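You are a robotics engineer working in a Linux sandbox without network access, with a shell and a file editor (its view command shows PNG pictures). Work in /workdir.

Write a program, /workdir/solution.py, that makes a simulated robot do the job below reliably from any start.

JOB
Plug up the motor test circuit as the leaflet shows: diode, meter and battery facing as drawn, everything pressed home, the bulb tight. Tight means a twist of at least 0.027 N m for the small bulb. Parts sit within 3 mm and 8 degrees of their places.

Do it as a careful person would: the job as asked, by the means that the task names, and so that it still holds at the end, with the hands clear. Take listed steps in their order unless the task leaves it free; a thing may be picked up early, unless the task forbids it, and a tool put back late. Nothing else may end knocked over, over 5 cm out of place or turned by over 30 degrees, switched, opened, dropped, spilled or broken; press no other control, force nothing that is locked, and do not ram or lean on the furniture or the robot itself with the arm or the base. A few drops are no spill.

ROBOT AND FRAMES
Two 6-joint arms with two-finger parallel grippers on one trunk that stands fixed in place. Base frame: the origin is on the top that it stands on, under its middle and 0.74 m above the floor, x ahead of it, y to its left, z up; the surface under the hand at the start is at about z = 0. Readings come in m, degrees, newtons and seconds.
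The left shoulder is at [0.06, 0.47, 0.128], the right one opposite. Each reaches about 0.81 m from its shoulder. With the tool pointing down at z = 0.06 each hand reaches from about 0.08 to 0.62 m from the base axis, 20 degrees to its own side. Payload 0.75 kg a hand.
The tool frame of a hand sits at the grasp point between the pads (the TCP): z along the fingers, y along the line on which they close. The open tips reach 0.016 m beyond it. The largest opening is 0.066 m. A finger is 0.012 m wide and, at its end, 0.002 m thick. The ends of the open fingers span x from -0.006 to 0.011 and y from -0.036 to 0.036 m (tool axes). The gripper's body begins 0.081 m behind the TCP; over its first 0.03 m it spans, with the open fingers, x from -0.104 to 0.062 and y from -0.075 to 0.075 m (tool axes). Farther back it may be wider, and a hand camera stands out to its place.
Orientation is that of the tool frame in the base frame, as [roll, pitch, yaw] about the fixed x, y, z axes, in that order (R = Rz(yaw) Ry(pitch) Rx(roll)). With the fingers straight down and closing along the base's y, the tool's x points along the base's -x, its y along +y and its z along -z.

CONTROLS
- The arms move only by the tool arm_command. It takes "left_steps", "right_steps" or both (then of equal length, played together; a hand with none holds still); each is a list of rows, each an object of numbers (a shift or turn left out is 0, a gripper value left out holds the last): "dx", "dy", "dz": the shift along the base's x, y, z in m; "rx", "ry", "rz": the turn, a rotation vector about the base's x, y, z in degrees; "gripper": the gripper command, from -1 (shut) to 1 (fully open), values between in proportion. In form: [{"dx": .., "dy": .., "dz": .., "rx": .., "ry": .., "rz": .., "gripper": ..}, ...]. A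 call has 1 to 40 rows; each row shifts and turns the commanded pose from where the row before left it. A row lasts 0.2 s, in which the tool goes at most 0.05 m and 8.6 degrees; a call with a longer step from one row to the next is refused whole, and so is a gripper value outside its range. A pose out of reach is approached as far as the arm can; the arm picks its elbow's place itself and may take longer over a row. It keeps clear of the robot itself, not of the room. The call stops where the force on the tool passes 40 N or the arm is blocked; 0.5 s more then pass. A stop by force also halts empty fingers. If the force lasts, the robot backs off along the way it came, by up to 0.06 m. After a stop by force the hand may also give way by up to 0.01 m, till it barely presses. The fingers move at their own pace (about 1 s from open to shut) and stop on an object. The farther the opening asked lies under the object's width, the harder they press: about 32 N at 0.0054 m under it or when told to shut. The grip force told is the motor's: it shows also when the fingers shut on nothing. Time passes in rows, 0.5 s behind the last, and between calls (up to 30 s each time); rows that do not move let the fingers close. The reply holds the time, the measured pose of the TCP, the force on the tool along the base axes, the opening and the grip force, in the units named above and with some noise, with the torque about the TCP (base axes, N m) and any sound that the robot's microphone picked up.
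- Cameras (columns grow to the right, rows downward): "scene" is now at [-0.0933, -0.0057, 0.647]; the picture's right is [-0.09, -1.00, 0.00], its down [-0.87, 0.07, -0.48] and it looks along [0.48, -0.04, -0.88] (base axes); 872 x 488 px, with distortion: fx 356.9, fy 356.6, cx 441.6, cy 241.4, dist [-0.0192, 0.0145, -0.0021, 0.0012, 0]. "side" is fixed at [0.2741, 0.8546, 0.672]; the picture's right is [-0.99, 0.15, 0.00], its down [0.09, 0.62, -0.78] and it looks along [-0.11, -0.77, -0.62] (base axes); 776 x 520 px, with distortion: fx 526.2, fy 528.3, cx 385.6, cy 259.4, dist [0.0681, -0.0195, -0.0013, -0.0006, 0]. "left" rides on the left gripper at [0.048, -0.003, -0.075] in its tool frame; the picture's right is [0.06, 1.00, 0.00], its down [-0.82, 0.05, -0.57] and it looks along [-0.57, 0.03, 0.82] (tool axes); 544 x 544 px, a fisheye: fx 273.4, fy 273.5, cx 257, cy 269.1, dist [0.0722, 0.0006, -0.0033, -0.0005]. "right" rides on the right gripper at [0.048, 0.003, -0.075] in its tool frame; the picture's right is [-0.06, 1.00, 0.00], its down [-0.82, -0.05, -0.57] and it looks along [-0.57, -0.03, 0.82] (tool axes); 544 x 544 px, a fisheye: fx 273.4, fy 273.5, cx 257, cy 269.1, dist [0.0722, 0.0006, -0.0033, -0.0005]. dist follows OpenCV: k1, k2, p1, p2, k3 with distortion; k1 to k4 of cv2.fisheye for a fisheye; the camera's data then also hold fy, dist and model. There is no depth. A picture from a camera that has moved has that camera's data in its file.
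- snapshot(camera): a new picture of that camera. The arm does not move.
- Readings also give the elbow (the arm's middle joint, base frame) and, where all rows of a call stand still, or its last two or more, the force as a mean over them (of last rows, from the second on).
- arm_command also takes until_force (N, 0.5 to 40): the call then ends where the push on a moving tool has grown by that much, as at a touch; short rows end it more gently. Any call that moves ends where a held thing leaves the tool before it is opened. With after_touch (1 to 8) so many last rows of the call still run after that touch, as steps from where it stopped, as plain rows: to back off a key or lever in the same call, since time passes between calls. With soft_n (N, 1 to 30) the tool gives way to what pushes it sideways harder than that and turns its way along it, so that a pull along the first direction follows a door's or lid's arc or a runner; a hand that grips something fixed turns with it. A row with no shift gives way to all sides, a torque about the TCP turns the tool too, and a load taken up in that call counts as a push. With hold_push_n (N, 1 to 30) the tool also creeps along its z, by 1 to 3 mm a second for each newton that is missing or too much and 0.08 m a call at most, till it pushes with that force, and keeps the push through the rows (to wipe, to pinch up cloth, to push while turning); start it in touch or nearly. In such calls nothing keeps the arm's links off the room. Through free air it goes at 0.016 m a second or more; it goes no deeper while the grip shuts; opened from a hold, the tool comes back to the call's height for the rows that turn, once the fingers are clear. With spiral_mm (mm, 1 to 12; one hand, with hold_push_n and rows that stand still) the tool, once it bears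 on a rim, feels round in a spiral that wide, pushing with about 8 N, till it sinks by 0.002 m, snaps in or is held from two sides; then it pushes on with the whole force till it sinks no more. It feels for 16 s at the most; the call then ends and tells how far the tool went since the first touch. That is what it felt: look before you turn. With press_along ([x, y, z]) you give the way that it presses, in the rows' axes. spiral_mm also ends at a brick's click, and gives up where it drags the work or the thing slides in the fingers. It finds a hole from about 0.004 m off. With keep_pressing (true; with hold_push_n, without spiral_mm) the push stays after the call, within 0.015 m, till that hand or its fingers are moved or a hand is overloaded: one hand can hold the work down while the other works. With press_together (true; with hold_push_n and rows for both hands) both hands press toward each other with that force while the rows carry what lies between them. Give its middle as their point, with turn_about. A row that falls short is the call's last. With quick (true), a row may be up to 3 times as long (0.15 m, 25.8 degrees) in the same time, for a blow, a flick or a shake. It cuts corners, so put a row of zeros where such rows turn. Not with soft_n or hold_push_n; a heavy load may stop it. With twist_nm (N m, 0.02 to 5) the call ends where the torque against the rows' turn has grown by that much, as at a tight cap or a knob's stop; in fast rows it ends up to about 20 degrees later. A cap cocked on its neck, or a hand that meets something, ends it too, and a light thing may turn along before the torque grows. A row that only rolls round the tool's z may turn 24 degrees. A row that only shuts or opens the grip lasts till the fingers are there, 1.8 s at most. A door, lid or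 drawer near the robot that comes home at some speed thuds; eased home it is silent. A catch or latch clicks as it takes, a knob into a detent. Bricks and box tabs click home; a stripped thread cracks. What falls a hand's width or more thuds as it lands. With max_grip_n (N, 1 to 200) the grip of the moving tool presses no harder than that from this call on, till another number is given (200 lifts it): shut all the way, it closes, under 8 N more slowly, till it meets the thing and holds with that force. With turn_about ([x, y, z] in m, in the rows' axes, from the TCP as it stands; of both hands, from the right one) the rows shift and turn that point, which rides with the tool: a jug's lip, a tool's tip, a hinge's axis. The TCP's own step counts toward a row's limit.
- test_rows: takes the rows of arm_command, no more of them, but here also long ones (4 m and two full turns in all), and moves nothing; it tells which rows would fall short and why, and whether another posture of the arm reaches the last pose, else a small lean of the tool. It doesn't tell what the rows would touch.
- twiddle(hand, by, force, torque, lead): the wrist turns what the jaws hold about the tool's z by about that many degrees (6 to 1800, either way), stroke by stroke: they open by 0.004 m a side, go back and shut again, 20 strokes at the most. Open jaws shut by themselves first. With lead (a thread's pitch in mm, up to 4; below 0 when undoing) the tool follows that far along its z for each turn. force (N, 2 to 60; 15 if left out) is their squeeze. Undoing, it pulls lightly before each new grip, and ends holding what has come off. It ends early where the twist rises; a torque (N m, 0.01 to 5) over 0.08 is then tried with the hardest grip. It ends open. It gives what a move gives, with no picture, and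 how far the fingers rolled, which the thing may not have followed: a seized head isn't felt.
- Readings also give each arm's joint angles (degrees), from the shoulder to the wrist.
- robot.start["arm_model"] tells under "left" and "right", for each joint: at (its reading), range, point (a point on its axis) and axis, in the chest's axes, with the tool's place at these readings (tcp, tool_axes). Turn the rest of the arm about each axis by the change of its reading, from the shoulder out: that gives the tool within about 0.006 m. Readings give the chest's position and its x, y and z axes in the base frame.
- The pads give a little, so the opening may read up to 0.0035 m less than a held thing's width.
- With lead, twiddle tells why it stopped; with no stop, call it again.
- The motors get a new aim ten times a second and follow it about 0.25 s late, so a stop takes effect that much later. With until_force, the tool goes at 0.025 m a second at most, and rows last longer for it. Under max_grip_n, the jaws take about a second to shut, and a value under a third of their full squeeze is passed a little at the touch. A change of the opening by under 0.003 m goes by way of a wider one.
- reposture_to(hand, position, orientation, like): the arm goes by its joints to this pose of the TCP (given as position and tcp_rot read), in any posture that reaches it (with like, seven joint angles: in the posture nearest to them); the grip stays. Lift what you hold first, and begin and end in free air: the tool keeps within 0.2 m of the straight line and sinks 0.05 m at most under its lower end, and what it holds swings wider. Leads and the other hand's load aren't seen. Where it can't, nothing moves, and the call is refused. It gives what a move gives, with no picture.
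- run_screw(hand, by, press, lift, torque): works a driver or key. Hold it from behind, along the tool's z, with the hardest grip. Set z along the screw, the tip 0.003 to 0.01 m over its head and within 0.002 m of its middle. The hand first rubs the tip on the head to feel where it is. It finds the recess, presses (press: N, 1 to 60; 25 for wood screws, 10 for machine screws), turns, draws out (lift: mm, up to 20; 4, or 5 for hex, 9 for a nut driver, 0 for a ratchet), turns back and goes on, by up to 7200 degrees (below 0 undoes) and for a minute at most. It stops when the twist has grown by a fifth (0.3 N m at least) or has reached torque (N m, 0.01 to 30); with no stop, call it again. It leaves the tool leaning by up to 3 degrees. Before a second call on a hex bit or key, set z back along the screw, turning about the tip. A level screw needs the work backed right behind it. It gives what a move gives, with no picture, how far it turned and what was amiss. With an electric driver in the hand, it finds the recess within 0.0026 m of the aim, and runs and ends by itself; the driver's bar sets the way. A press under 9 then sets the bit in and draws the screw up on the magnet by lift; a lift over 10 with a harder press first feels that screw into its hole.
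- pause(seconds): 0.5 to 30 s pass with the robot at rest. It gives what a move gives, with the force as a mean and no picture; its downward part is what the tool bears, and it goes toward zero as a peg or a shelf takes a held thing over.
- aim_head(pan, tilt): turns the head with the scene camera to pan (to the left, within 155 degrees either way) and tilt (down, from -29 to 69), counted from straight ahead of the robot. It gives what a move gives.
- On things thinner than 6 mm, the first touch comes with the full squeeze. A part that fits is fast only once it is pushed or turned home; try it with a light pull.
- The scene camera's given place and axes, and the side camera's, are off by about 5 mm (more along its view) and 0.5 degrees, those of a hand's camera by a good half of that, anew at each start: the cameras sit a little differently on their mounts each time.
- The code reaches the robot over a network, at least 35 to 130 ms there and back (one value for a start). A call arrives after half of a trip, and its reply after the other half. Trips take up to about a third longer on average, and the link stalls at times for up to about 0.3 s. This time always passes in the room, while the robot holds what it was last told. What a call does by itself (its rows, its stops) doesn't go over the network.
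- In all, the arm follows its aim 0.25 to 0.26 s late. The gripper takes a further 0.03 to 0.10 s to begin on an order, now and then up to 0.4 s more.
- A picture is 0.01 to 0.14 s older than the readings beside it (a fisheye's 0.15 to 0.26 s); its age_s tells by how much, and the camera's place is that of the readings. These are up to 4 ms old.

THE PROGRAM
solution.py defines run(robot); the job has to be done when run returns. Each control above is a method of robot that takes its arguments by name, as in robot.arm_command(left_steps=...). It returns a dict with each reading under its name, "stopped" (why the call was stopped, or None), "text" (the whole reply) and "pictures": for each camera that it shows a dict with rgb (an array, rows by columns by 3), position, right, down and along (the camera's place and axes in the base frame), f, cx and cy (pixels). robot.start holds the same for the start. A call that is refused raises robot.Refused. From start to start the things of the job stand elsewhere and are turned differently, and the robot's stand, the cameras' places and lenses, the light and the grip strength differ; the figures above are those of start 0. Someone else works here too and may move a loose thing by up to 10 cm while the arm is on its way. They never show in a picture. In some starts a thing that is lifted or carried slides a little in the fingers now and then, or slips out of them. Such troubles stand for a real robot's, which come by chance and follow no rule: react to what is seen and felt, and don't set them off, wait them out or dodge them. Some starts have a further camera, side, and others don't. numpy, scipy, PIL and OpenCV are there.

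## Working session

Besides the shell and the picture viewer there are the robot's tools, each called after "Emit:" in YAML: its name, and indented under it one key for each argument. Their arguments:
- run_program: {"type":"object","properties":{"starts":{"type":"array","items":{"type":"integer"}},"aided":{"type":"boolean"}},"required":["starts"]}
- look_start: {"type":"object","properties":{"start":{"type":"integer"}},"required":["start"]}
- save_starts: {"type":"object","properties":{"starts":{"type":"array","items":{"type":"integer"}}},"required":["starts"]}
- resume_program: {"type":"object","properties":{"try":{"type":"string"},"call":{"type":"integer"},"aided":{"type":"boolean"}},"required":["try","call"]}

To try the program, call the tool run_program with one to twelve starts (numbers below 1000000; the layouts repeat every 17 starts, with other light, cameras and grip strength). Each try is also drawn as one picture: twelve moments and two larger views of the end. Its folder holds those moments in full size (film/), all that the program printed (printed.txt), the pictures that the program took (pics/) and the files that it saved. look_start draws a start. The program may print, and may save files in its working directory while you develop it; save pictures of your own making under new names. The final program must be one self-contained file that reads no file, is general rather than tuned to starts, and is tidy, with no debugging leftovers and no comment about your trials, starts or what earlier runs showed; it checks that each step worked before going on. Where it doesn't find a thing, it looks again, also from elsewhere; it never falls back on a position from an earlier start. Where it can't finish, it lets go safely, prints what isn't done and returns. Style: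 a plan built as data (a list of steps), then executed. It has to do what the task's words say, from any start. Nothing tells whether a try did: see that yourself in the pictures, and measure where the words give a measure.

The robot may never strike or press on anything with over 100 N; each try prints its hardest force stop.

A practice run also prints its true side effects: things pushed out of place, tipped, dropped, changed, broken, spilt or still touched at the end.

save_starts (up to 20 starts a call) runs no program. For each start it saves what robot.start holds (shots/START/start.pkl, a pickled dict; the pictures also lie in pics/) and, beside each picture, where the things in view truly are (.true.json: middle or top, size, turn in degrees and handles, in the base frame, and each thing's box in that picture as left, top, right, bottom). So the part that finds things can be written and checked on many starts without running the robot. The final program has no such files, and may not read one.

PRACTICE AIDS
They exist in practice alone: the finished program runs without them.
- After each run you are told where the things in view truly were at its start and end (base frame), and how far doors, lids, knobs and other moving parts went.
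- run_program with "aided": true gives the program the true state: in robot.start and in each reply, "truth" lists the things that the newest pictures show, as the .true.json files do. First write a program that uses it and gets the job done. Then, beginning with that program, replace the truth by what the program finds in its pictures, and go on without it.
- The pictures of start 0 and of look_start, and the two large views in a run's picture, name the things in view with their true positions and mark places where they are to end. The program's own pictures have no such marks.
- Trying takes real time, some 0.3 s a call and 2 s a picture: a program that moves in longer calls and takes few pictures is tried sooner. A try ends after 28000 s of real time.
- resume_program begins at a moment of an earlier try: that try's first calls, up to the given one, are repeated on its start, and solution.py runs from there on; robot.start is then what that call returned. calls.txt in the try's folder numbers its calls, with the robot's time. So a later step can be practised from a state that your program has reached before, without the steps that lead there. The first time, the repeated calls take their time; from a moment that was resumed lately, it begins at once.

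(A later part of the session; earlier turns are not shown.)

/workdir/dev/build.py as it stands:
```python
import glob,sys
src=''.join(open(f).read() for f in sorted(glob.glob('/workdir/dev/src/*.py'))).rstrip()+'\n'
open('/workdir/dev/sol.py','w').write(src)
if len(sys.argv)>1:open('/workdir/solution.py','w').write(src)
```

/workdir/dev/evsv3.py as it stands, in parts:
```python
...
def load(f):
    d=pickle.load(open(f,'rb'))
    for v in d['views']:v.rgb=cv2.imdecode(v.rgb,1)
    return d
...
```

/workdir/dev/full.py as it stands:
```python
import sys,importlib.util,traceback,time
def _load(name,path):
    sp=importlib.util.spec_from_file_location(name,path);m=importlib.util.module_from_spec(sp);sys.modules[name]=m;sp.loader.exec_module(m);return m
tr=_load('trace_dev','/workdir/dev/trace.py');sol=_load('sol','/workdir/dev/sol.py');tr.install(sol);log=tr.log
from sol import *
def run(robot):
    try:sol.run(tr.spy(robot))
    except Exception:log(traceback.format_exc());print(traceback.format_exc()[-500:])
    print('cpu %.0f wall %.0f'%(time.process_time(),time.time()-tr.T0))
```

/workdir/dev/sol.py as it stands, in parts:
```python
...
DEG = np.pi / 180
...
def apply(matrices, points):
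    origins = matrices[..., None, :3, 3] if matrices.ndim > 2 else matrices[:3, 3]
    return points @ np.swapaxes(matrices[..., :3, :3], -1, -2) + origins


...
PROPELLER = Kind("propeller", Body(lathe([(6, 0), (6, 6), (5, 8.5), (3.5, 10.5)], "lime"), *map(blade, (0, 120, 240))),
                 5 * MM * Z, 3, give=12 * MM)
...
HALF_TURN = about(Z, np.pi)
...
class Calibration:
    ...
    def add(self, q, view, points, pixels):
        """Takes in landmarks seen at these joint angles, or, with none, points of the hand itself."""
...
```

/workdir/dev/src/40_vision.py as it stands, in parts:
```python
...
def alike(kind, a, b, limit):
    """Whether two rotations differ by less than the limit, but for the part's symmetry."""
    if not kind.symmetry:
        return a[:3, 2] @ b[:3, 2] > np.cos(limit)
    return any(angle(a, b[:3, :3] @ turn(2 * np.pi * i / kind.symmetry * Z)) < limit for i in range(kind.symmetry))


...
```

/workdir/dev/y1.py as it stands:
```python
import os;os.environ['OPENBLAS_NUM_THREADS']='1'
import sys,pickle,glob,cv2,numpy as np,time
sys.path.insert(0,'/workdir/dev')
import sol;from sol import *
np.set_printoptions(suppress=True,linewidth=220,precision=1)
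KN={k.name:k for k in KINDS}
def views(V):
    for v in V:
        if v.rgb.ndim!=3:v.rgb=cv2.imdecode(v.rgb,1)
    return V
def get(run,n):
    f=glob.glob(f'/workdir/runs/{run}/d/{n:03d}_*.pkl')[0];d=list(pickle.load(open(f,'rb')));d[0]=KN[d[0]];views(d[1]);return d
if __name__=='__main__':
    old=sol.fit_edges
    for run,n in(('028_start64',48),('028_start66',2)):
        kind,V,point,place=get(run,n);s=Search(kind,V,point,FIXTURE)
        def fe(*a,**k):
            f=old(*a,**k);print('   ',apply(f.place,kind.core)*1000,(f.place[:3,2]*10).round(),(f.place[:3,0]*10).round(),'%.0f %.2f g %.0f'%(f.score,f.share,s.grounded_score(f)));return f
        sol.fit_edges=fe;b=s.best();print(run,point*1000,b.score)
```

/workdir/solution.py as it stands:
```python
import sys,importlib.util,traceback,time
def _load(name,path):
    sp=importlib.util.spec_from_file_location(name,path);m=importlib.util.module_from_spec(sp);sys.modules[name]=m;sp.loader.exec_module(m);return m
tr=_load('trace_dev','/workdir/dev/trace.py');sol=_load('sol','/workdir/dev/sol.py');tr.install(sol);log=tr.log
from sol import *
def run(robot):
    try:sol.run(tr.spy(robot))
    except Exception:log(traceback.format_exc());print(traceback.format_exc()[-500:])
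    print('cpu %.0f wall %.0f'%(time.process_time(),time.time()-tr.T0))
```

```bash
cd /workdir/dev; cat > y2b.py <<'E'
from y1 import *
R=pickle.load(open('y2.pkl','rb'));n=[0,0,0]
def dif(kind,a,b):
    return np.linalg.norm(apply(a,kind.core)-apply(b,kind.core))>4e-3 or not (alike(kind,a,b,20*DEG) or kind.symmetry==1 and alike(kind,a@HALF_TURN,b,20*DEG) or kind is PROPELLER)
for c,r in R:
    k=KN[c[2]];N=r['new'];d=[dif(k,r['old'],N.place),dif(k,r['new_off'].place,N.place),dif(k,r['old_off'].place,N.place)];n=np.add(n,d)
    if d[0] or d[1]:print(c,d,'new %.0f %.2f'%(N.score,N.share),'new_off %.0f %.2f'%(r['new_off'].score,r['new_off'].share),'up old',r['old'][:3,2].round(1),'new',N.place[:3,2].round(1),'off',r['new_off'].place[:3,2].round(1))
print(len(R),n,np.mean([r['t'] for c,r in R]))
E
python3 y2b.py
```

```text
('025_start34', 14, 'knob') [False, np.True_, False] new 75 0.64 new_off 72 0.53 up old [ 1.  -0.3 -0. ] new [ 1.  -0.3 -0. ] off [-0.  0. -1.]
('025_start35', 15, 'link') [False, np.True_, np.True_] new 192 0.82 new_off -102 0.36 up old [ 0.1 -1.   0. ] new [ 0.1 -1.   0. ] off [0.  1.  0.2]
('025_start36', 19, 'link') [False, np.True_, np.True_] new 295 0.90 new_off 1 0.51 up old [-0.1  1.   0. ] new [-0.1  1.   0. ] off [-0.   1.  -0.1]
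('025_start38', 7, 'fuse') [False, np.True_, np.True_] new 259 0.91 new_off -68 0.37 up old [-0.  0.  1.] new [-0.  0.  1.] off [ 1. -0.  0.]
('025_start44', 41, 'knob') [False, np.True_, np.True_] new 58 0.62 new_off 22 0.50 up old [ 0.3  1.  -0. ] new [ 0.3  1.  -0. ] off [ 1.  -0.2  0. ]
('025_start45', 5, 'motor') [np.True_, np.True_, np.True_] new 351 0.81 new_off 160 0.45 up old [-0.8  0.3  0.5] new [-0.9  0.3  0.3] off [-0.6  0.2  0.8]
('025_start45', 13, 'link') [False, np.True_, np.True_] new 97 0.62 new_off -69 0.24 up old [-0.2  1.   0. ] new [-0.2  1.   0. ] off [ 0. -0. -1.]
('025_start45', 15, 'link') [False, np.True_, np.True_] new 69 0.60 new_off -125 0.17 up old [ 0.9 -0.4  0. ] new [ 0.9 -0.4  0. ] off [ 0. -0. -1.]
('025_start45', 59, 'link') [False, np.True_, np.True_] new 100 0.58 new_off -40 0.35 up old [ 0.9 -0.4  0. ] new [ 0.9 -0.4  0. ] off [ 0.9 -0.5  0. ]
('025_start45', 61, 'link') [False, np.True_, np.True_] new 86 0.58 new_off -57 0.28 up old [ 0.9 -0.4 -0. ] new [ 0.9 -0.4 -0. ] off [ 0.  0. -1.]
('025_start45', 91, 'link') [False, np.True_, np.True_] new 94 0.58 new_off -74 0.23 up old [ 0.9 -0.4  0. ] new [ 0.9 -0.4  0. ] off [ 0.9 -0.4  0. ]
('025_start45', 93, 'link') [False, np.True_, np.True_] new 91 0.59 new_off -60 0.28 up old [ 0.9 -0.4 -0. ] new [ 0.9 -0.4 -0. ] off [ 0.9 -0.4  0. ]
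('025_start45', 109, 'link') [False, np.True_, np.True_] new 105 0.61 new_off -43 0.28 up old [ 0.9 -0.4  0. ] new [ 0.9 -0.4  0. ] off [ 0.7 -0.7  0. ]
('025_start45', 131, 'link') [False, np.True_, np.True_] new 90 0.60 new_off -18 0.41 up old [ 0.9 -0.4 -0. ] new [ 0.9 -0.4 -0. ] off [ 0.9 -0.4  0. ]
('025_start45', 155, 'link') [False, np.True_, np.True_] new 106 0.63 new_off -55 0.26 up old [ 0.9 -0.4  0. ] new [ 0.9 -0.4  0. ] off [ 0.1 -1.   0. ]
('025_start45', 157, 'link') [False, np.True_, np.True_] new 93 0.61 new_off -69 0.24 up old [ 0.9 -0.4 -0. ] new [ 0.9 -0.4 -0. ] off [ 1.  0. -0.]
('025_start47', 7, 'fuse') [False, np.True_, np.True_] new 425 0.95 new_off -66 0.25 up old [-0.  0.  1.] new [-0.  0.  1.] off [ 0. -0. -1.]
('025_start49', 15, 'link') [False, np.True_, np.True_] new 150 0.68 new_off -15 0.31 up old [ 1. -0.  0.] new [ 1. -0.  0.] off [ 0. -0. -1.]
('025_start49', 46, 'link') [True, False, False] new 296 0.84 new_off 297 0.84 up old [-1. -0.  0.] new [ 1.  0. -0.] off [ 1.  0. -0.]
('025_start50', 58, 'link') [False, np.True_, np.True_] new 186 0.79 new_off -53 0.25 up old [ 1.  -0.2  0. ] new [ 1.  -0.2  0. ] off [-0. -0. -1.]
('028_start56', 17, 'link') [True, False, False] new 191 0.71 new_off 190 0.73 up old [-0.4 -0.9  0. ] new [0.4 0.9 0. ] off [0.3 0.9 0. ]
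('028_start59', 17, 'link') [np.True_, False, False] new 239 0.85 new_off 235 0.86 up old [-0.  1. -0.] new [0. 1. 0.] off [0. 1. 0.]
('028_start59', 44, 'link') [True, False, False] new 197 0.83 new_off 202 0.83 up old [ 0.4 -0.9 -0. ] new [-0.4  0.9 -0. ] off [-0.4  0.9 -0. ]
('028_start60', 7, 'fuse') [False, np.True_, np.True_] new 335 0.87 new_off -24 0.73 up old [-0.1 -1.  -0. ] new [-0.1 -1.  -0. ] off [-1.   0.1 -0.1]
('028_start60', 18, 'knob') [False, np.True_, np.True_] new 59 0.59 new_off -13 0.41 up old [-0.9  0.3  0.4] new [-0.9  0.3  0.4] off [ 0.9 -0.3  0. ]
('028_start61', 13, 'link') [False, np.True_, np.True_] new 291 0.92 new_off 255 0.82 up old [-0. -0.  1.] new [-0. -0.  1.] off [-0.9  0.4 -0. ]
('028_start64', 48, 'link') [True, False, False] new 283 0.89 new_off 283 0.89 up old [0.1 1.  0. ] new [-0.1 -1.  -0. ] off [-0.1 -1.  -0. ]
('028_start67', 51, 'knob') [False, True, True] new 64 0.56 new_off 45 0.63 up old [-0.1 -1.  -0. ] new [-0.1 -1.  -0. ] off [0.1 1.  0. ]
('028_start67', 53, 'knob') [False, True, False] new 64 0.59 new_off 52 0.63 up old [-0.1 -1.  -0. ] new [-0.1 -1.  -0. ] off [0.1 1.  0. ]
301 [ 6 24 85] 1.2109632816710945
```

```bash
cd /workdir/dev; python3 build.py; cp -r src src_old9; cp full.py ../solution.py
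```

```text
(no output)
```

Emit:
run_program:
  starts: [65,68,69,70,71,72,73,74,75,76,77,78]
  aided: true

```text
start 65: the program ran to its end; ended at 1343 s after 761 calls; force stops 0; side effects: none; picture: runs/029_start65/film.png
truly, at the start (base frame, m): link plug middle [0.402, 0.301, 0.019], turned -20.0 degrees; current meter middle [0.448, 0.363, 0.031], turned -173.0 degrees; bulb holder middle [0.463, 0.285, 0.022], turned 6.0 degrees; link plug middle [0.262, 0.18, 0.019], turned 95.0 degrees; fuse plug middle [0.255, 0.259, 0.022], turned -89.0 degrees; battery plug middle [0.496, 0.226, 0.015], turned 98.0 degrees; diode plug middle [0.177, -0.39, 0.018], turned 55.0 degrees; link plug middle [0.504, 0.0, 0.018], turned -92.0 degrees; resistor plug middle [0.401, -0.276, 0.022], turned -41.0 degrees; motor plug middle [0.114, -0.107, 0.017], turned -31.0 degrees; link plug middle [0.265, -0.39, 0.018], turned 146.0 degrees; speed control middle [0.321, -0.338, 0.029], turned -91.0 degrees; small bulb middle [0.313, 0.411, 0.014], turned -177.0 degrees; control knob middle [0.147, 0.308, 0.008], turned 137.0 degrees; test propeller middle [0.224, -0.27, 0.027], turned -90.0 degrees; blue club t-shirt middle [0.62, -0.412, 0.037], its own corners (two of the hem, then the upper outer ends) [[0.632, -0.48, 0.002], [0.602, -0.435, 0.002], [0.61, -0.302, 0.001], [0.683, -0.426, 0.005]], the middle of its top edge [0.627, -0.375, 0.056], 17% lying open
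truly, at the end (base frame, m): link plug middle [0.285, -0.035, 0.04], turned 90.0 degrees; current meter middle [0.397, 0.108, 0.041], turned -90.0 degrees; bulb holder middle [0.341, 0.036, 0.042], turned -90.0 degrees; link plug middle [0.341, 0.108, 0.04], turned 90.0 degrees; fuse plug middle [0.285, 0.037, 0.04], turned 90.0 degrees; battery plug middle [0.285, 0.109, 0.044], turned -90.0 degrees; diode plug middle [0.397, -0.036, 0.04], turned -90.0 degrees; link plug middle [0.397, -0.107, 0.04], turned 90.0 degrees; resistor plug middle [0.341, -0.035, 0.04], turned 90.0 degrees; motor plug middle [0.397, 0.036, 0.062], turned -90.0 degrees; link plug middle [0.341, -0.107, 0.04], turned -90.0 degrees; speed control middle [0.285, -0.107, 0.045], turned 90.0 degrees; small bulb middle [0.341, 0.036, 0.066], turned 114.0 degrees; control knob middle [0.285, -0.107, 0.065], turned -76.0 degrees; test propeller middle [0.397, 0.032, 0.1], turned 111.0 degrees; blue club t-shirt middle [0.62, -0.412, 0.037], its own corners (two of the hem, then the upper outer ends) [[0.632, -0.48, 0.002], [0.602, -0.435, 0.002], [0.61, -0.302, 0.001], [0.683, -0.426, 0.005]], the middle of its top edge [0.627, -0.375, 0.056], 17% lying open
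battery: the left arm was stopped: stopped in row 8 (left hand): the held thing left the tool; the commanded pose is now the measured one
cpu 133 wall 2053

start 68: the program ran to its end; ended at 1997 s after 1228 calls; force stops 1, the hardest at 40 N; side effects: none; picture: runs/029_start68/film.png
truly, at the start (base frame, m): link plug middle [0.12, 0.292, 0.007], turned -149.0 degrees; current meter middle [0.223, 0.389, 0.015], turned 9.0 degrees; bulb holder middle [0.441, 0.416, 0.01], turned -153.0 degrees; link plug middle [0.426, 0.18, 0.019], turned -147.0 degrees; fuse plug middle [0.164, 0.273, 0.018], turned 84.0 degrees; battery plug middle [0.379, 0.271, 0.029], turned -12.0 degrees; diode plug middle [0.465, -0.458, 0.018], turned 93.0 degrees; link plug middle [0.189, -0.125, 0.019], turned 131.0 degrees; resistor plug middle [0.152, -0.266, 0.01], turned -154.0 degrees; motor plug middle [0.394, -0.251, 0.028], turned 22.0 degrees; link plug middle [0.205, -0.353, 0.019], turned -14.0 degrees; speed control middle [0.512, -0.376, 0.015], turned -127.0 degrees; small bulb middle [0.219, -0.01, 0.026], turned -97.0 degrees; control knob middle [0.131, 0.142, 0.008], turned -17.0 degrees; test propeller middle [0.224, -0.27, 0.027], turned -90.0 degrees; motor test board middle [0.34, 0.0, 0.024], turned -90.0 degrees
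truly, at the end (base frame, m): link plug middle [0.285, -0.036, 0.04], turned 90.0 degrees; current meter middle [0.397, 0.108, 0.041], turned -90.0 degrees; bulb holder middle [0.122, -0.03, 0.02], turned -82.0 degrees; link plug middle [0.341, 0.108, 0.04], turned -90.0 degrees; fuse plug middle [0.164, 0.273, 0.018], turned 84.0 degrees; battery plug middle [0.381, 0.275, 0.027], turned -6.0 degrees; diode plug middle [0.397, -0.037, 0.04], turned -90.0 degrees; link plug middle [0.397, -0.109, 0.04], turned 90.0 degrees; resistor plug middle [0.341, -0.037, 0.04], turned 90.0 degrees; motor plug middle [0.394, -0.251, 0.028], turned 22.0 degrees; link plug middle [0.341, -0.109, 0.04], turned -90.0 degrees; speed control middle [0.512, -0.376, 0.015], turned -127.0 degrees; small bulb middle [0.121, -0.03, 0.044], turned 171.0 degrees; control knob middle [0.131, 0.142, 0.008], turned -17.0 degrees; test propeller middle [0.224, -0.271, 0.027], turned -90.0 degrees; grey project board middle [0.33, 0.0, 0.014], turned -90.0 degrees
bulb: it does not sit in its place
bulb: it did not go in
bulb: no way to its place from this grasp
bulb: it is not to be found
bulb: it is not to be found
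bulb: it is not to be found
~~~~~~~~~~^^^^^^^
  File "/workdir/dev/sol.py", line 1884, in close_views
    raise Setback("no camera can be brought near")
          ~~~~~~~^^^^^^^^^^^^^^^^^^^^^^^^^^^^^^^^^
  File "/workdir/dev/trace.py", line 131, in init
    if S['setbacks']>S.get('most',12) or S['t']>S.get('until',1900):S['most']=S['until']=1e9;raise RuntimeError('dev abort')
                                                                                             ^^^^^^^^^^^^^^^^^^^^^^^^^^^^^^^
RuntimeError: dev abort

cpu 182 wall 2731

start 69: the program ran to its end; ended at 573 s after 307 calls; force stops 1, the hardest at 56 N; side effects: none; picture: runs/029_start69/film.png
truly, at the start (base frame, m): link plug middle [0.14, 0.347, 0.007], turned 3.0 degrees; current meter middle [0.332, 0.339, 0.019], turned 132.0 degrees; bulb holder middle [0.224, 0.361, 0.01], turned 49.0 degrees; link plug middle [0.234, 0.144, 0.019], turned 59.0 degrees; fuse plug middle [0.208, 0.195, 0.022], turned -72.0 degrees; battery plug middle [0.407, 0.341, 0.022], turned -96.0 degrees; diode plug middle [0.39, -0.468, 0.018], turned 17.0 degrees; link plug middle [0.23, -0.448, 0.018], turned -14.0 degrees; resistor plug middle [0.213, -0.223, 0.022], turned -177.0 degrees; motor plug middle [0.275, -0.345, 0.028], turned -18.0 degrees; link plug middle [0.128, -0.183, 0.019], turned 51.0 degrees; speed control middle [0.458, -0.418, 0.02], turned -106.0 degrees; small bulb middle [0.401, 0.237, 0.026], turned 48.0 degrees; control knob middle [0.148, 0.163, 0.02], turned 120.0 degrees; test propeller middle [0.174, -0.32, 0.027], turned -90.0 degrees; motor test board middle [0.29, -0.05, 0.024], turned -90.0 degrees
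truly, at the end (base frame, m): link plug middle [0.171, 0.416, 0.007], turned 5.0 degrees; current meter middle [0.332, 0.339, 0.019], turned 132.0 degrees; bulb holder middle [0.159, 0.011, 0.022], turned 51.0 degrees; link plug middle [0.291, 0.058, 0.04], turned -90.0 degrees; fuse plug middle [0.208, 0.195, 0.022], turned -72.0 degrees; battery plug middle [0.406, 0.341, 0.021], turned -96.0 degrees; diode plug middle [0.39, -0.468, 0.018], turned 17.0 degrees; link plug middle [0.291, -0.158, 0.04], turned -90.0 degrees; resistor plug middle [0.213, -0.223, 0.022], turned -177.0 degrees; motor plug middle [0.275, -0.345, 0.028], turned -18.0 degrees; link plug middle [0.347, -0.159, 0.04], turned 90.0 degrees; speed control middle [0.458, -0.418, 0.02], turned -106.0 degrees; small bulb middle [0.401, 0.237, 0.026], turned 48.0 degrees; control knob middle [0.148, 0.163, 0.02], turned 120.0 degrees; test propeller middle [0.174, -0.32, 0.027], turned -90.0 degrees; blue club t-shirt middle [0.57, -0.462, 0.037], its own corners (two of the hem, then the upper outer ends) [[0.582, -0.53, 0.002], [0.552, -0.485, 0.002], [0.56, -0.352, 0.001], [0.633, -0.476, 0.005]], the middle of its top edge [0.577, -0.425, 0.056], 17% lying open
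link: the left arm was stopped: out of reach
link: it is not where it was
link: the left arm was stopped: out of reach
link: the left arm was stopped: out of reach
link: there was no good way to its place from where it lay
link: the left arm was stopped: out of reach
link: the left arm was stopped: out of reach
link: the left arm was stopped: out of reach
link: the left arm was stopped: out of reach
link: the left arm was stopped: out of reach
link: the left arm was stopped: out of reach
ise Setback(f"the {arm.hand} arm was stopped: {reply['stopped'] or 'out of reach'}")
          ~~~~~~~^^^^^^^^^^^^^^^^^^^^^^^^^^^^^^^^^^^^^^^^^^^^^^^^^^^^^^^^^^^^^^^^^^^^^^^^^
  File "/workdir/dev/trace.py", line 131, in init
    if S['setbacks']>S.get('most',12) or S['t']>S.get('until',1900):S['most']=S['until']=1e9;raise RuntimeError('dev abort')
                                                                                             ^^^^^^^^^^^^^^^^^^^^^^^^^^^^^^^
RuntimeError: dev abort

cpu 93 wall 831

start 70: the program ran to its end; ended at 1295 s after 721 calls; force stops 0; side effects: none; picture: runs/029_start70/film.png
truly, at the start (base frame, m): link plug middle [0.267, 0.306, 0.019], turned -9.0 degrees; current meter middle [0.392, 0.331, 0.019], turned -141.0 degrees; bulb holder middle [0.327, 0.112, 0.032], turned 2.0 degrees; link plug middle [0.172, 0.372, 0.007], turned 29.0 degrees; fuse plug middle [0.307, 0.369, 0.018], turned 149.0 degrees; battery plug middle [0.077, 0.189, 0.015], turned -142.0 degrees; diode plug middle [0.282, -0.447, 0.018], turned 88.0 degrees; link plug middle [0.094, -0.299, 0.007], turned -152.0 degrees; resistor plug middle [0.224, -0.238, 0.022], turned 63.0 degrees; motor plug middle [0.075, -0.241, 0.016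], turned -16.0 degrees; link plug middle [0.442, -0.282, 0.014], turned -177.0 degrees; speed control middle [0.275, -0.345, 0.027], turned 108.0 degrees; small bulb middle [0.426, 0.141, 0.026], turned 132.0 degrees; control knob middle [0.415, 0.048, 0.02], turned -38.0 degrees; test propeller middle [0.174, -0.32, 0.027], turned -90.0 degrees; motor test board middle [0.29, -0.05, 0.024], turned -90.0 degrees
truly, at the end (base frame, m): link plug middle [0.291, 0.058, 0.04], turned -90.0 degrees; current meter middle [0.347, 0.058, 0.041], turned -90.0 degrees; bulb holder middle [0.291, -0.014, 0.042], turned 90.0 degrees; link plug middle [0.235, -0.085, 0.04], turned -90.0 degrees; fuse plug middle [0.235, -0.014, 0.04], turned 90.0 degrees; battery plug middle [0.235, 0.059, 0.044], turned -90.0 degrees; diode plug middle [0.347, -0.086, 0.04], turned -90.0 degrees; link plug middle [0.291, -0.158, 0.04], turned 90.0 degrees; resistor plug middle [0.291, -0.086, 0.04], turned 90.0 degrees; motor plug middle [0.347, -0.014, 0.062], turned -90.0 degrees; link plug middle [0.347, -0.158, 0.04], turned -90.0 degrees; speed control middle [0.235, -0.157, 0.045], turned 90.0 degrees; small bulb middle [0.291, -0.014, 0.066], turned -52.0 degrees; control knob middle [0.235, -0.157, 0.065], turned -30.0 degrees; test propeller middle [0.352, -0.016, 0.099], turned 171.0 degrees; blue club t-shirt middle [0.57, -0.462, 0.037], its own corners (two of the hem, then the upper outer ends) [[0.583, -0.529, 0.002], [0.552, -0.485, 0.002], [0.561, -0.352, 0.001], [0.634, -0.476, 0.005]], the middle of its top edge [0.577, -0.425, 0.056], 17% lying open
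propeller: it did not go in
cpu 134 wall 2008

start 71: the program ran to its end; ended at 1348 s after 754 calls; force stops 0; side effects: none; picture: runs/029_start71/film.png
truly, at the start (base frame, m): link plug middle [0.182, 0.171, 0.019], turned 179.0 degrees; current meter middle [0.302, 0.274, 0.027], turned -11.0 degrees; bulb holder middle [0.279, 0.185, 0.022], turned 158.0 degrees; link plug middle [0.42, 0.399, 0.018], turned 175.0 degrees; fuse plug middle [0.154, 0.291, 0.018], turned -73.0 degrees; battery plug middle [0.396, 0.216, 0.027], turned -83.0 degrees; diode plug middle [0.392, -0.43, 0.01], turned -171.0 degrees; link plug middle [0.311, -0.29, 0.019], turned -39.0 degrees; resistor plug middle [0.151, -0.242, 0.01], turned -132.0 degrees; motor plug middle [0.254, -0.358, 0.026], turned 180.0 degrees; link plug middle [0.435, -0.386, 0.013], turned -93.0 degrees; speed control middle [0.461, -0.359, 0.035], turned 178.0 degrees; small bulb middle [0.198, 0.347, 0.026], turned -101.0 degrees; control knob middle [0.249, 0.389, 0.011], turned 5.0 degrees; test propeller middle [0.224, -0.27, 0.027], turned -90.0 degrees; motor test board middle [0.34, 0.0, 0.024], turned -90.0 degrees
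truly, at the end (base frame, m): link plug middle [0.341, 0.108, 0.04], turned 90.0 degrees; current meter middle [0.397, 0.108, 0.041], turned -90.0 degrees; bulb holder middle [0.341, 0.036, 0.042], turned -90.0 degrees; link plug middle [0.285, -0.035, 0.04], turned -90.0 degrees; fuse plug middle [0.285, 0.037, 0.04], turned -90.0 degrees; battery plug middle [0.285, 0.109, 0.044], turned -90.0 degrees; diode plug middle [0.397, -0.036, 0.04], turned -90.0 degrees; link plug middle [0.396, -0.108, 0.04], turned -90.0 degrees; resistor plug middle [0.341, -0.036, 0.04], turned 90.0 degrees; motor plug middle [0.397, 0.037, 0.063], turned -90.0 degrees; link plug middle [0.34, -0.108, 0.041], turned -90.0 degrees; speed control middle [0.284, -0.108, 0.045], turned -90.0 degrees; small bulb middle [0.341, 0.036, 0.067], turned 118.0 degrees; control knob middle [0.284, -0.108, 0.065], turned 55.0 degrees; test propeller middle [0.397, 0.032, 0.1], turned 111.0 degrees; blue club t-shirt middle [0.62, -0.412, 0.037], its own corners (two of the hem, then the upper outer ends) [[0.632, -0.479, 0.002], [0.602, -0.435, 0.002], [0.611, -0.302, 0.001], [0.684, -0.426, 0.005]], the middle of its top edge [0.627, -0.375, 0.056], 17% lying open
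link: the left hand is held up
resistor: it is not where it was
speed control: it is not where it was
cpu 136 wall 2056

start 72: the program ran to its end; ended at 1278 s after 683 calls; force stops 0; side effects: none; picture: runs/029_start72/film.png
truly, at the start (base frame, m): link plug middle [0.278, 0.238, 0.019], turned 100.0 degrees; current meter middle [0.089, 0.238, 0.019], turned 12.0 degrees; bulb holder middle [0.428, 0.266, 0.022], turned -111.0 degrees; link plug middle [0.155, -0.072, 0.019], turned -135.0 degrees; fuse plug middle [0.312, 0.288, 0.032], turned 74.0 degrees; battery plug middle [0.172, 0.068, 0.027], turned 69.0 degrees; diode plug middle [0.485, -0.37, 0.01], turned 69.0 degrees; link plug middle [0.364, -0.452, 0.007], turned -4.0 degrees; resistor plug middle [0.329, -0.228, 0.022], turned -156.0 degrees; motor plug middle [0.122, -0.249, 0.04], turned 76.0 degrees; link plug middle [0.417, -0.432, 0.018], turned -32.0 degrees; speed control middle [0.349, -0.372, 0.029], turned 80.0 degrees; small bulb middle [0.108, 0.193, 0.014], turned -101.0 degrees; control knob middle [0.435, 0.34, 0.008], turned 95.0 degrees; test propeller middle [0.174, -0.32, 0.027], turned -90.0 degrees; motor test board middle [0.29, -0.05, 0.024], turned -90.0 degrees
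truly, at the end (base frame, m): link plug middle [0.29, 0.059, 0.04], turned -90.0 degrees; current meter middle [0.346, 0.058, 0.041], turned -90.0 degrees; bulb holder middle [0.29, -0.014, 0.042], turned -90.0 degrees; link plug middle [0.346, -0.158, 0.04], turned 90.0 degrees; fuse plug middle [0.234, -0.014, 0.04], turned 90.0 degrees; battery plug middle [0.234, 0.058, 0.044], turned -90.0 degrees; diode plug middle [0.346, -0.086, 0.04], turned -90.0 degrees; link plug middle [0.234, -0.086, 0.04], turned -90.0 degrees; resistor plug middle [0.29, -0.086, 0.041], turned -90.0 degrees; motor plug middle [0.346, -0.013, 0.062], turned 90.0 degrees; link plug middle [0.29, -0.157, 0.04], turned -90.0 degrees; speed control middle [0.234, -0.157, 0.046], turned 90.0 degrees; small bulb middle [0.29, -0.014, 0.067], turned -20.0 degrees; control knob middle [0.234, -0.156, 0.065], turned 115.0 degrees; test propeller middle [0.348, -0.016, 0.1], turned 142.0 degrees; blue club t-shirt middle [0.57, -0.462, 0.037], its own corners (two of the hem, then the upper outer ends) [[0.582, -0.53, 0.002], [0.552, -0.485, 0.002], [0.56, -0.352, 0.001], [0.633, -0.476, 0.005]], the middle of its top edge [0.577, -0.425, 0.056], 17% lying open
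diode: it has turned in the fingers
bulb: it is not where it was
cpu 132 wall 2016

start 73: the program ran to its end; ended at 1156 s after 662 calls; force stops 1, the hardest at 40 N; side effects: none; picture: runs/029_start73/film.png
truly, at the start (base frame, m): link plug middle [0.276, 0.36, 0.019], turned 38.0 degrees; current meter middle [0.272, 0.419, 0.019], turned 65.0 degrees; bulb holder middle [0.416, 0.422, 0.01], turned -173.0 degrees; link plug middle [0.198, 0.031, 0.019], turned 160.0 degrees; fuse plug middle [0.126, 0.274, 0.01], turned -71.0 degrees; battery plug middle [0.227, 0.187, 0.027], turned 107.0 degrees; diode plug middle [0.465, -0.386, 0.018], turned -78.0 degrees; link plug middle [0.195, -0.184, 0.019], turned -105.0 degrees; resistor plug middle [0.371, -0.475, 0.01], turned 17.0 degrees; motor plug middle [0.298, -0.453, 0.016], turned -168.0 degrees; link plug middle [0.383, -0.423, 0.007], turned -100.0 degrees; speed control middle [0.34, -0.425, 0.02], turned -93.0 degrees; small bulb middle [0.209, 0.09, 0.026], turned 158.0 degrees; control knob middle [0.52, 0.246, 0.008], turned -34.0 degrees; test propeller middle [0.224, -0.27, 0.027], turned -90.0 degrees; motor test board middle [0.34, 0.0, 0.024], turned -90.0 degrees
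truly, at the end (base frame, m): link plug middle [0.285, -0.036, 0.04], turned 90.0 degrees; current meter middle [0.397, 0.107, 0.041], turned -90.0 degrees; bulb holder middle [0.341, 0.035, 0.042], turned 90.0 degrees; link plug middle [0.341, 0.107, 0.04], turned -90.0 degrees; fuse plug middle [0.285, 0.035, 0.04], turned 90.0 degrees; battery plug middle [0.285, 0.108, 0.044], turned -90.0 degrees; diode plug middle [0.397, -0.037, 0.04], turned -90.0 degrees; link plug middle [0.397, -0.109, 0.04], turned 90.0 degrees; resistor plug middle [0.341, -0.037, 0.04], turned -90.0 degrees; motor plug middle [0.397, 0.037, 0.063], turned 90.0 degrees; link plug middle [0.341, -0.109, 0.04], turned -90.0 degrees; speed control middle [0.285, -0.109, 0.045], turned 90.0 degrees; small bulb middle [0.341, 0.035, 0.066], turned -151.0 degrees; control knob middle [0.285, -0.109, 0.065], turned -92.0 degrees; test propeller middle [0.397, 0.033, 0.1], turned 111.0 degrees; blue club t-shirt middle [0.62, -0.412, 0.037], its own corners (two of the hem, then the upper outer ends) [[0.632, -0.48, 0.002], [0.602, -0.435, 0.002], [0.61, -0.302, 0.001], [0.683, -0.426, 0.005]], the middle of its top edge [0.627, -0.375, 0.056], 17% lying open
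cpu 116 wall 1840

start 74: the program ran to its end; ended at 1069 s after 608 calls; force stops 0; side effects: none; picture: runs/029_start74/film.png
truly, at the start (base frame, m): link plug middle [0.143, 0.241, 0.018], turned 66.0 degrees; current meter middle [0.209, 0.402, 0.019], turned 19.0 degrees; bulb holder middle [0.448, 0.356, 0.022], turned -151.0 degrees; link plug middle [0.46, 0.133, 0.019], turned -62.0 degrees; fuse plug middle [0.424, 0.419, 0.01], turned -156.0 degrees; battery plug middle [0.362, 0.277, 0.029], turned -167.0 degrees; diode plug middle [0.436, -0.337, 0.032], turned -144.0 degrees; link plug middle [0.198, -0.354, 0.019], turned -28.0 degrees; resistor plug middle [0.274, -0.182, 0.022], turned 27.0 degrees; motor plug middle [0.399, -0.313, 0.028], turned -6.0 degrees; link plug middle [0.267, -0.362, 0.019], turned -175.0 degrees; speed control middle [0.089, -0.139, 0.018], turned -40.0 degrees; small bulb middle [0.209, -0.051, 0.026], turned 41.0 degrees; control knob middle [0.126, 0.189, 0.008], turned 54.0 degrees; test propeller middle [0.224, -0.27, 0.027], turned -90.0 degrees; motor test board middle [0.34, 0.0, 0.024], turned -90.0 degrees
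truly, at the end (base frame, m): link plug middle [0.341, 0.107, 0.04], turned 90.0 degrees; current meter middle [0.397, 0.107, 0.041], turned -90.0 degrees; bulb holder middle [0.341, 0.035, 0.042], turned 90.0 degrees; link plug middle [0.397, -0.109, 0.04], turned -90.0 degrees; fuse plug middle [0.285, 0.035, 0.04], turned 90.0 degrees; battery plug middle [0.285, 0.107, 0.044], turned -90.0 degrees; diode plug middle [0.397, -0.037, 0.04], turned -90.0 degrees; link plug middle [0.285, -0.037, 0.04], turned -90.0 degrees; resistor plug middle [0.341, -0.037, 0.04], turned 90.0 degrees; motor plug middle [0.397, 0.036, 0.063], turned -90.0 degrees; link plug middle [0.341, -0.109, 0.04], turned -90.0 degrees; speed control middle [0.285, -0.11, 0.046], turned -90.0 degrees; small bulb middle [0.341, 0.035, 0.067], turned -151.0 degrees; control knob middle [0.285, -0.111, 0.066], turned -124.0 degrees; test propeller middle [0.397, 0.033, 0.1], turned 112.0 degrees; green club t-shirt middle [0.619, 0.41, 0.035], its own corners (two of the hem, then the upper outer ends) [[0.538, 0.415, 0.002], [0.614, 0.433, 0.001], [0.635, 0.312, 0.001], [0.558, 0.483, 0.003]], the middle of its top edge [0.711, 0.358, 0.002], 17% lying open
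cpu 111 wall 1703

start 75: the program ran to its end; ended at 1191 s after 668 calls; force stops 0; side effects: none; picture: runs/029_start75/film.png
truly, at the start (base frame, m): link plug middle [0.422, 0.275, 0.019], turned 115.0 degrees; current meter middle [0.164, 0.369, 0.019], turned -142.0 degrees; bulb holder middle [0.476, 0.294, 0.022], turned -16.0 degrees; link plug middle [0.19, 0.03, 0.019], turned 128.0 degrees; fuse plug middle [0.326, 0.283, 0.022], turned 54.0 degrees; battery plug middle [0.255, 0.235, 0.029], turned 79.0 degrees; diode plug middle [0.202, -0.15, 0.022], turned -9.0 degrees; link plug middle [0.368, -0.324, 0.032], turned 30.0 degrees; resistor plug middle [0.084, -0.218, 0.01], turned 107.0 degrees; motor plug middle [0.534, -0.267, 0.016], turned -54.0 degrees; link plug middle [0.139, -0.326, 0.018], turned -32.0 degrees; speed control middle [0.353, -0.374, 0.023], turned 10.0 degrees; small bulb middle [0.252, 0.401, 0.007], turned 4.0 degrees; control knob middle [0.126, 0.273, 0.008], turned -88.0 degrees; test propeller middle [0.224, -0.27, 0.027], turned -90.0 degrees; motor test board middle [0.34, 0.0, 0.024], turned -90.0 degrees
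truly, at the end (base frame, m): link plug middle [0.341, 0.108, 0.04], turned -90.0 degrees; current meter middle [0.397, 0.108, 0.041], turned -90.0 degrees; bulb holder middle [0.341, 0.036, 0.042], turned -90.0 degrees; link plug middle [0.397, -0.108, 0.04], turned -90.0 degrees; fuse plug middle [0.285, 0.036, 0.04], turned 90.0 degrees; battery plug middle [0.285, 0.107, 0.044], turned -90.0 degrees; diode plug middle [0.397, -0.036, 0.04], turned -90.0 degrees; link plug middle [0.285, -0.036, 0.04], turned -90.0 degrees; resistor plug middle [0.341, -0.036, 0.04], turned -90.0 degrees; motor plug middle [0.397, 0.037, 0.063], turned 90.0 degrees; link plug middle [0.341, -0.108, 0.04], turned 90.0 degrees; speed control middle [0.285, -0.108, 0.045], turned 90.0 degrees; small bulb middle [0.341, 0.036, 0.066], turned 171.0 degrees; control knob middle [0.285, -0.108, 0.065], turned 89.0 degrees; test propeller middle [0.397, 0.033, 0.1], turned 112.0 degrees; blue club t-shirt middle [0.62, -0.412, 0.037], its own corners (two of the hem, then the upper outer ends) [[0.632, -0.48, 0.002], [0.602, -0.435, 0.002], [0.61, -0.302, 0.001], [0.683, -0.426, 0.005]], the middle of its top edge [0.627, -0.375, 0.056], 17% lying open
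cpu 127 wall 1871

start 76: the program ran to its end; ended at 1311 s after 743 calls; force stops 0; side effects: none; picture: runs/029_start76/film.png
truly, at the start (base frame, m): link plug middle [0.117, 0.182, 0.013], turned 179.0 degrees; current meter middle [0.224, 0.337, 0.019], turned 21.0 degrees; bulb holder middle [0.326, 0.338, 0.012], turned -179.0 degrees; link plug middle [0.15, 0.237, 0.019], turned 12.0 degrees; fuse plug middle [0.277, 0.282, 0.022], turned -17.0 degrees; battery plug middle [0.347, 0.184, 0.029], turned 97.0 degrees; diode plug middle [0.329, -0.48, 0.01], turned -145.0 degrees; link plug middle [0.26, -0.23, 0.019], turned -24.0 degrees; resistor plug middle [0.163, -0.204, 0.022], turned 16.0 degrees; motor plug middle [0.106, -0.215, 0.016], turned -23.0 degrees; link plug middle [0.352, -0.232, 0.019], turned -54.0 degrees; speed control middle [0.348, -0.284, 0.027], turned 137.0 degrees; small bulb middle [0.152, -0.041, 0.026], turned -157.0 degrees; control knob middle [0.281, 0.358, 0.008], turned -60.0 degrees; test propeller middle [0.174, -0.32, 0.027], turned -90.0 degrees; motor test board middle [0.29, -0.05, 0.024], turned -90.0 degrees
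truly, at the end (base frame, m): link plug middle [0.29, 0.057, 0.04], turned -90.0 degrees; current meter middle [0.346, 0.057, 0.041], turned -90.0 degrees; bulb holder middle [0.291, -0.015, 0.042], turned -90.0 degrees; link plug middle [0.235, -0.087, 0.04], turned 90.0 degrees; fuse plug middle [0.235, -0.015, 0.04], turned -90.0 degrees; battery plug middle [0.234, 0.057, 0.044], turned -90.0 degrees; diode plug middle [0.347, -0.087, 0.041], turned -90.0 degrees; link plug middle [0.291, -0.159, 0.04], turned -90.0 degrees; resistor plug middle [0.291, -0.087, 0.04], turned 90.0 degrees; motor plug middle [0.347, -0.015, 0.062], turned 90.0 degrees; link plug middle [0.347, -0.158, 0.04], turned 90.0 degrees; speed control middle [0.235, -0.158, 0.046], turned 90.0 degrees; small bulb middle [0.291, -0.015, 0.067], turned 17.0 degrees; control knob middle [0.235, -0.158, 0.066], turned -18.0 degrees; test propeller middle [0.349, -0.019, 0.099], turned 142.0 degrees; blue club t-shirt middle [0.57, -0.462, 0.037], its own corners (two of the hem, then the upper outer ends) [[0.582, -0.53, 0.002], [0.552, -0.485, 0.002], [0.56, -0.352, 0.001], [0.633, -0.476, 0.005]], the middle of its top edge [0.577, -0.425, 0.056], 17% lying open
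diode: it has turned in the fingers
resistor: it is not where it was
meter: it did not go in
cpu 138 wall 2092

start 77: the program ran to its end; ended at 1120 s after 633 calls; force stops 1, the hardest at 40 N; side effects: none; picture: runs/029_start77/film.png
truly, at the start (base frame, m): link plug middle [0.14, 0.162, 0.007], turned -67.0 degrees; current meter middle [0.387, 0.385, 0.019], turned 134.0 degrees; bulb holder middle [0.385, 0.185, 0.022], turned 106.0 degrees; link plug middle [0.472, 0.24, 0.019], turned -52.0 degrees; fuse plug middle [0.246, 0.392, 0.01], turned -8.0 degrees; battery plug middle [0.227, 0.326, 0.027], turned -91.0 degrees; diode plug middle [0.483, -0.207, 0.022], turned 129.0 degrees; link plug middle [0.401, -0.348, 0.019], turned -110.0 degrees; resistor plug middle [0.472, 0.03, 0.022], turned -128.0 degrees; motor plug middle [0.246, -0.342, 0.029], turned 96.0 degrees; link plug middle [0.494, -0.313, 0.013], turned -20.0 degrees; speed control middle [0.321, -0.415, 0.023], turned 30.0 degrees; small bulb middle [0.166, 0.347, 0.014], turned -102.0 degrees; control knob middle [0.184, 0.4, 0.008], turned 119.0 degrees; test propeller middle [0.224, -0.27, 0.027], turned -90.0 degrees; motor test board middle [0.34, 0.0, 0.024], turned -90.0 degrees
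truly, at the end (base frame, m): link plug middle [0.285, -0.035, 0.04], turned 90.0 degrees; current meter middle [0.397, 0.108, 0.041], turned -90.0 degrees; bulb holder middle [0.341, 0.036, 0.042], turned -90.0 degrees; link plug middle [0.341, 0.109, 0.04], turned 90.0 degrees; fuse plug middle [0.285, 0.037, 0.04], turned -90.0 degrees; battery plug middle [0.285, 0.109, 0.044], turned -90.0 degrees; diode plug middle [0.397, -0.036, 0.04], turned -90.0 degrees; link plug middle [0.341, -0.107, 0.04], turned -90.0 degrees; resistor plug middle [0.341, -0.035, 0.04], turned 90.0 degrees; motor plug middle [0.397, 0.037, 0.063], turned -90.0 degrees; link plug middle [0.397, -0.107, 0.04], turned 90.0 degrees; speed control middle [0.285, -0.108, 0.046], turned -90.0 degrees; small bulb middle [0.341, 0.036, 0.066], turned 119.0 degrees; control knob middle [0.285, -0.109, 0.066], turned -160.0 degrees; test propeller middle [0.397, 0.033, 0.1], turned 112.0 degrees; green club t-shirt middle [0.619, 0.41, 0.035], its own corners (two of the hem, then the upper outer ends) [[0.538, 0.415, 0.002], [0.614, 0.433, 0.001], [0.635, 0.312, 0.001], [0.558, 0.483, 0.003]], the middle of its top edge [0.711, 0.358, 0.002], 17% lying open
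cpu 119 wall 1867

start 78: the program ran to its end; ended at 1207 s after 697 calls; force stops 0; side effects: none; picture: runs/029_start78/film.png
truly, at the start (base frame, m): link plug middle [0.414, 0.346, 0.007], turned 84.0 degrees; current meter middle [0.276, 0.362, 0.017], turned 180.0 degrees; bulb holder middle [0.134, 0.267, 0.022], turned 112.0 degrees; link plug middle [0.204, 0.304, 0.019], turned 67.0 degrees; fuse plug middle [0.159, -0.081, 0.022], turned 76.0 degrees; battery plug middle [0.346, 0.161, 0.028], turned -105.0 degrees; diode plug middle [0.449, -0.16, 0.016], turned -1.0 degrees; link plug middle [0.104, -0.245, 0.018], turned -80.0 degrees; resistor plug middle [0.278, -0.345, 0.022], turned 74.0 degrees; motor plug middle [0.283, -0.491, 0.017], turned -96.0 degrees; link plug middle [0.146, -0.248, 0.019], turned -113.0 degrees; speed control middle [0.418, -0.33, 0.035], turned -139.0 degrees; small bulb middle [0.303, 0.439, 0.007], turned -4.0 degrees; control knob middle [0.23, 0.223, 0.02], turned -169.0 degrees; test propeller middle [0.174, -0.32, 0.027], turned -90.0 degrees; motor test board middle [0.29, -0.05, 0.024], turned -90.0 degrees
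truly, at the end (base frame, m): link plug middle [0.235, -0.087, 0.04], turned 90.0 degrees; current meter middle [0.347, 0.057, 0.041], turned -90.0 degrees; bulb holder middle [0.291, -0.015, 0.042], turned 90.0 degrees; link plug middle [0.291, 0.057, 0.04], turned -90.0 degrees; fuse plug middle [0.235, -0.015, 0.04], turned 90.0 degrees; battery plug middle [0.235, 0.057, 0.044], turned -90.0 degrees; diode plug middle [0.347, -0.087, 0.04], turned -90.0 degrees; link plug middle [0.347, -0.159, 0.04], turned -90.0 degrees; resistor plug middle [0.291, -0.087, 0.04], turned 90.0 degrees; motor plug middle [0.347, -0.015, 0.062], turned -90.0 degrees; link plug middle [0.291, -0.159, 0.04], turned 90.0 degrees; speed control middle [0.235, -0.158, 0.046], turned -90.0 degrees; small bulb middle [0.291, -0.015, 0.066], turned 141.0 degrees; control knob middle [0.235, -0.157, 0.066], turned -129.0 degrees; test propeller middle [0.352, -0.016, 0.099], turned -159.0 degrees; blue club t-shirt middle [0.57, -0.462, 0.037], its own corners (two of the hem, then the upper outer ends) [[0.582, -0.53, 0.002], [0.552, -0.485, 0.002], [0.56, -0.352, 0.001], [0.633, -0.476, 0.005]], the middle of its top edge [0.577, -0.425, 0.056], 17% lying open
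link: it is not where it was
cpu 131 wall 1948
```

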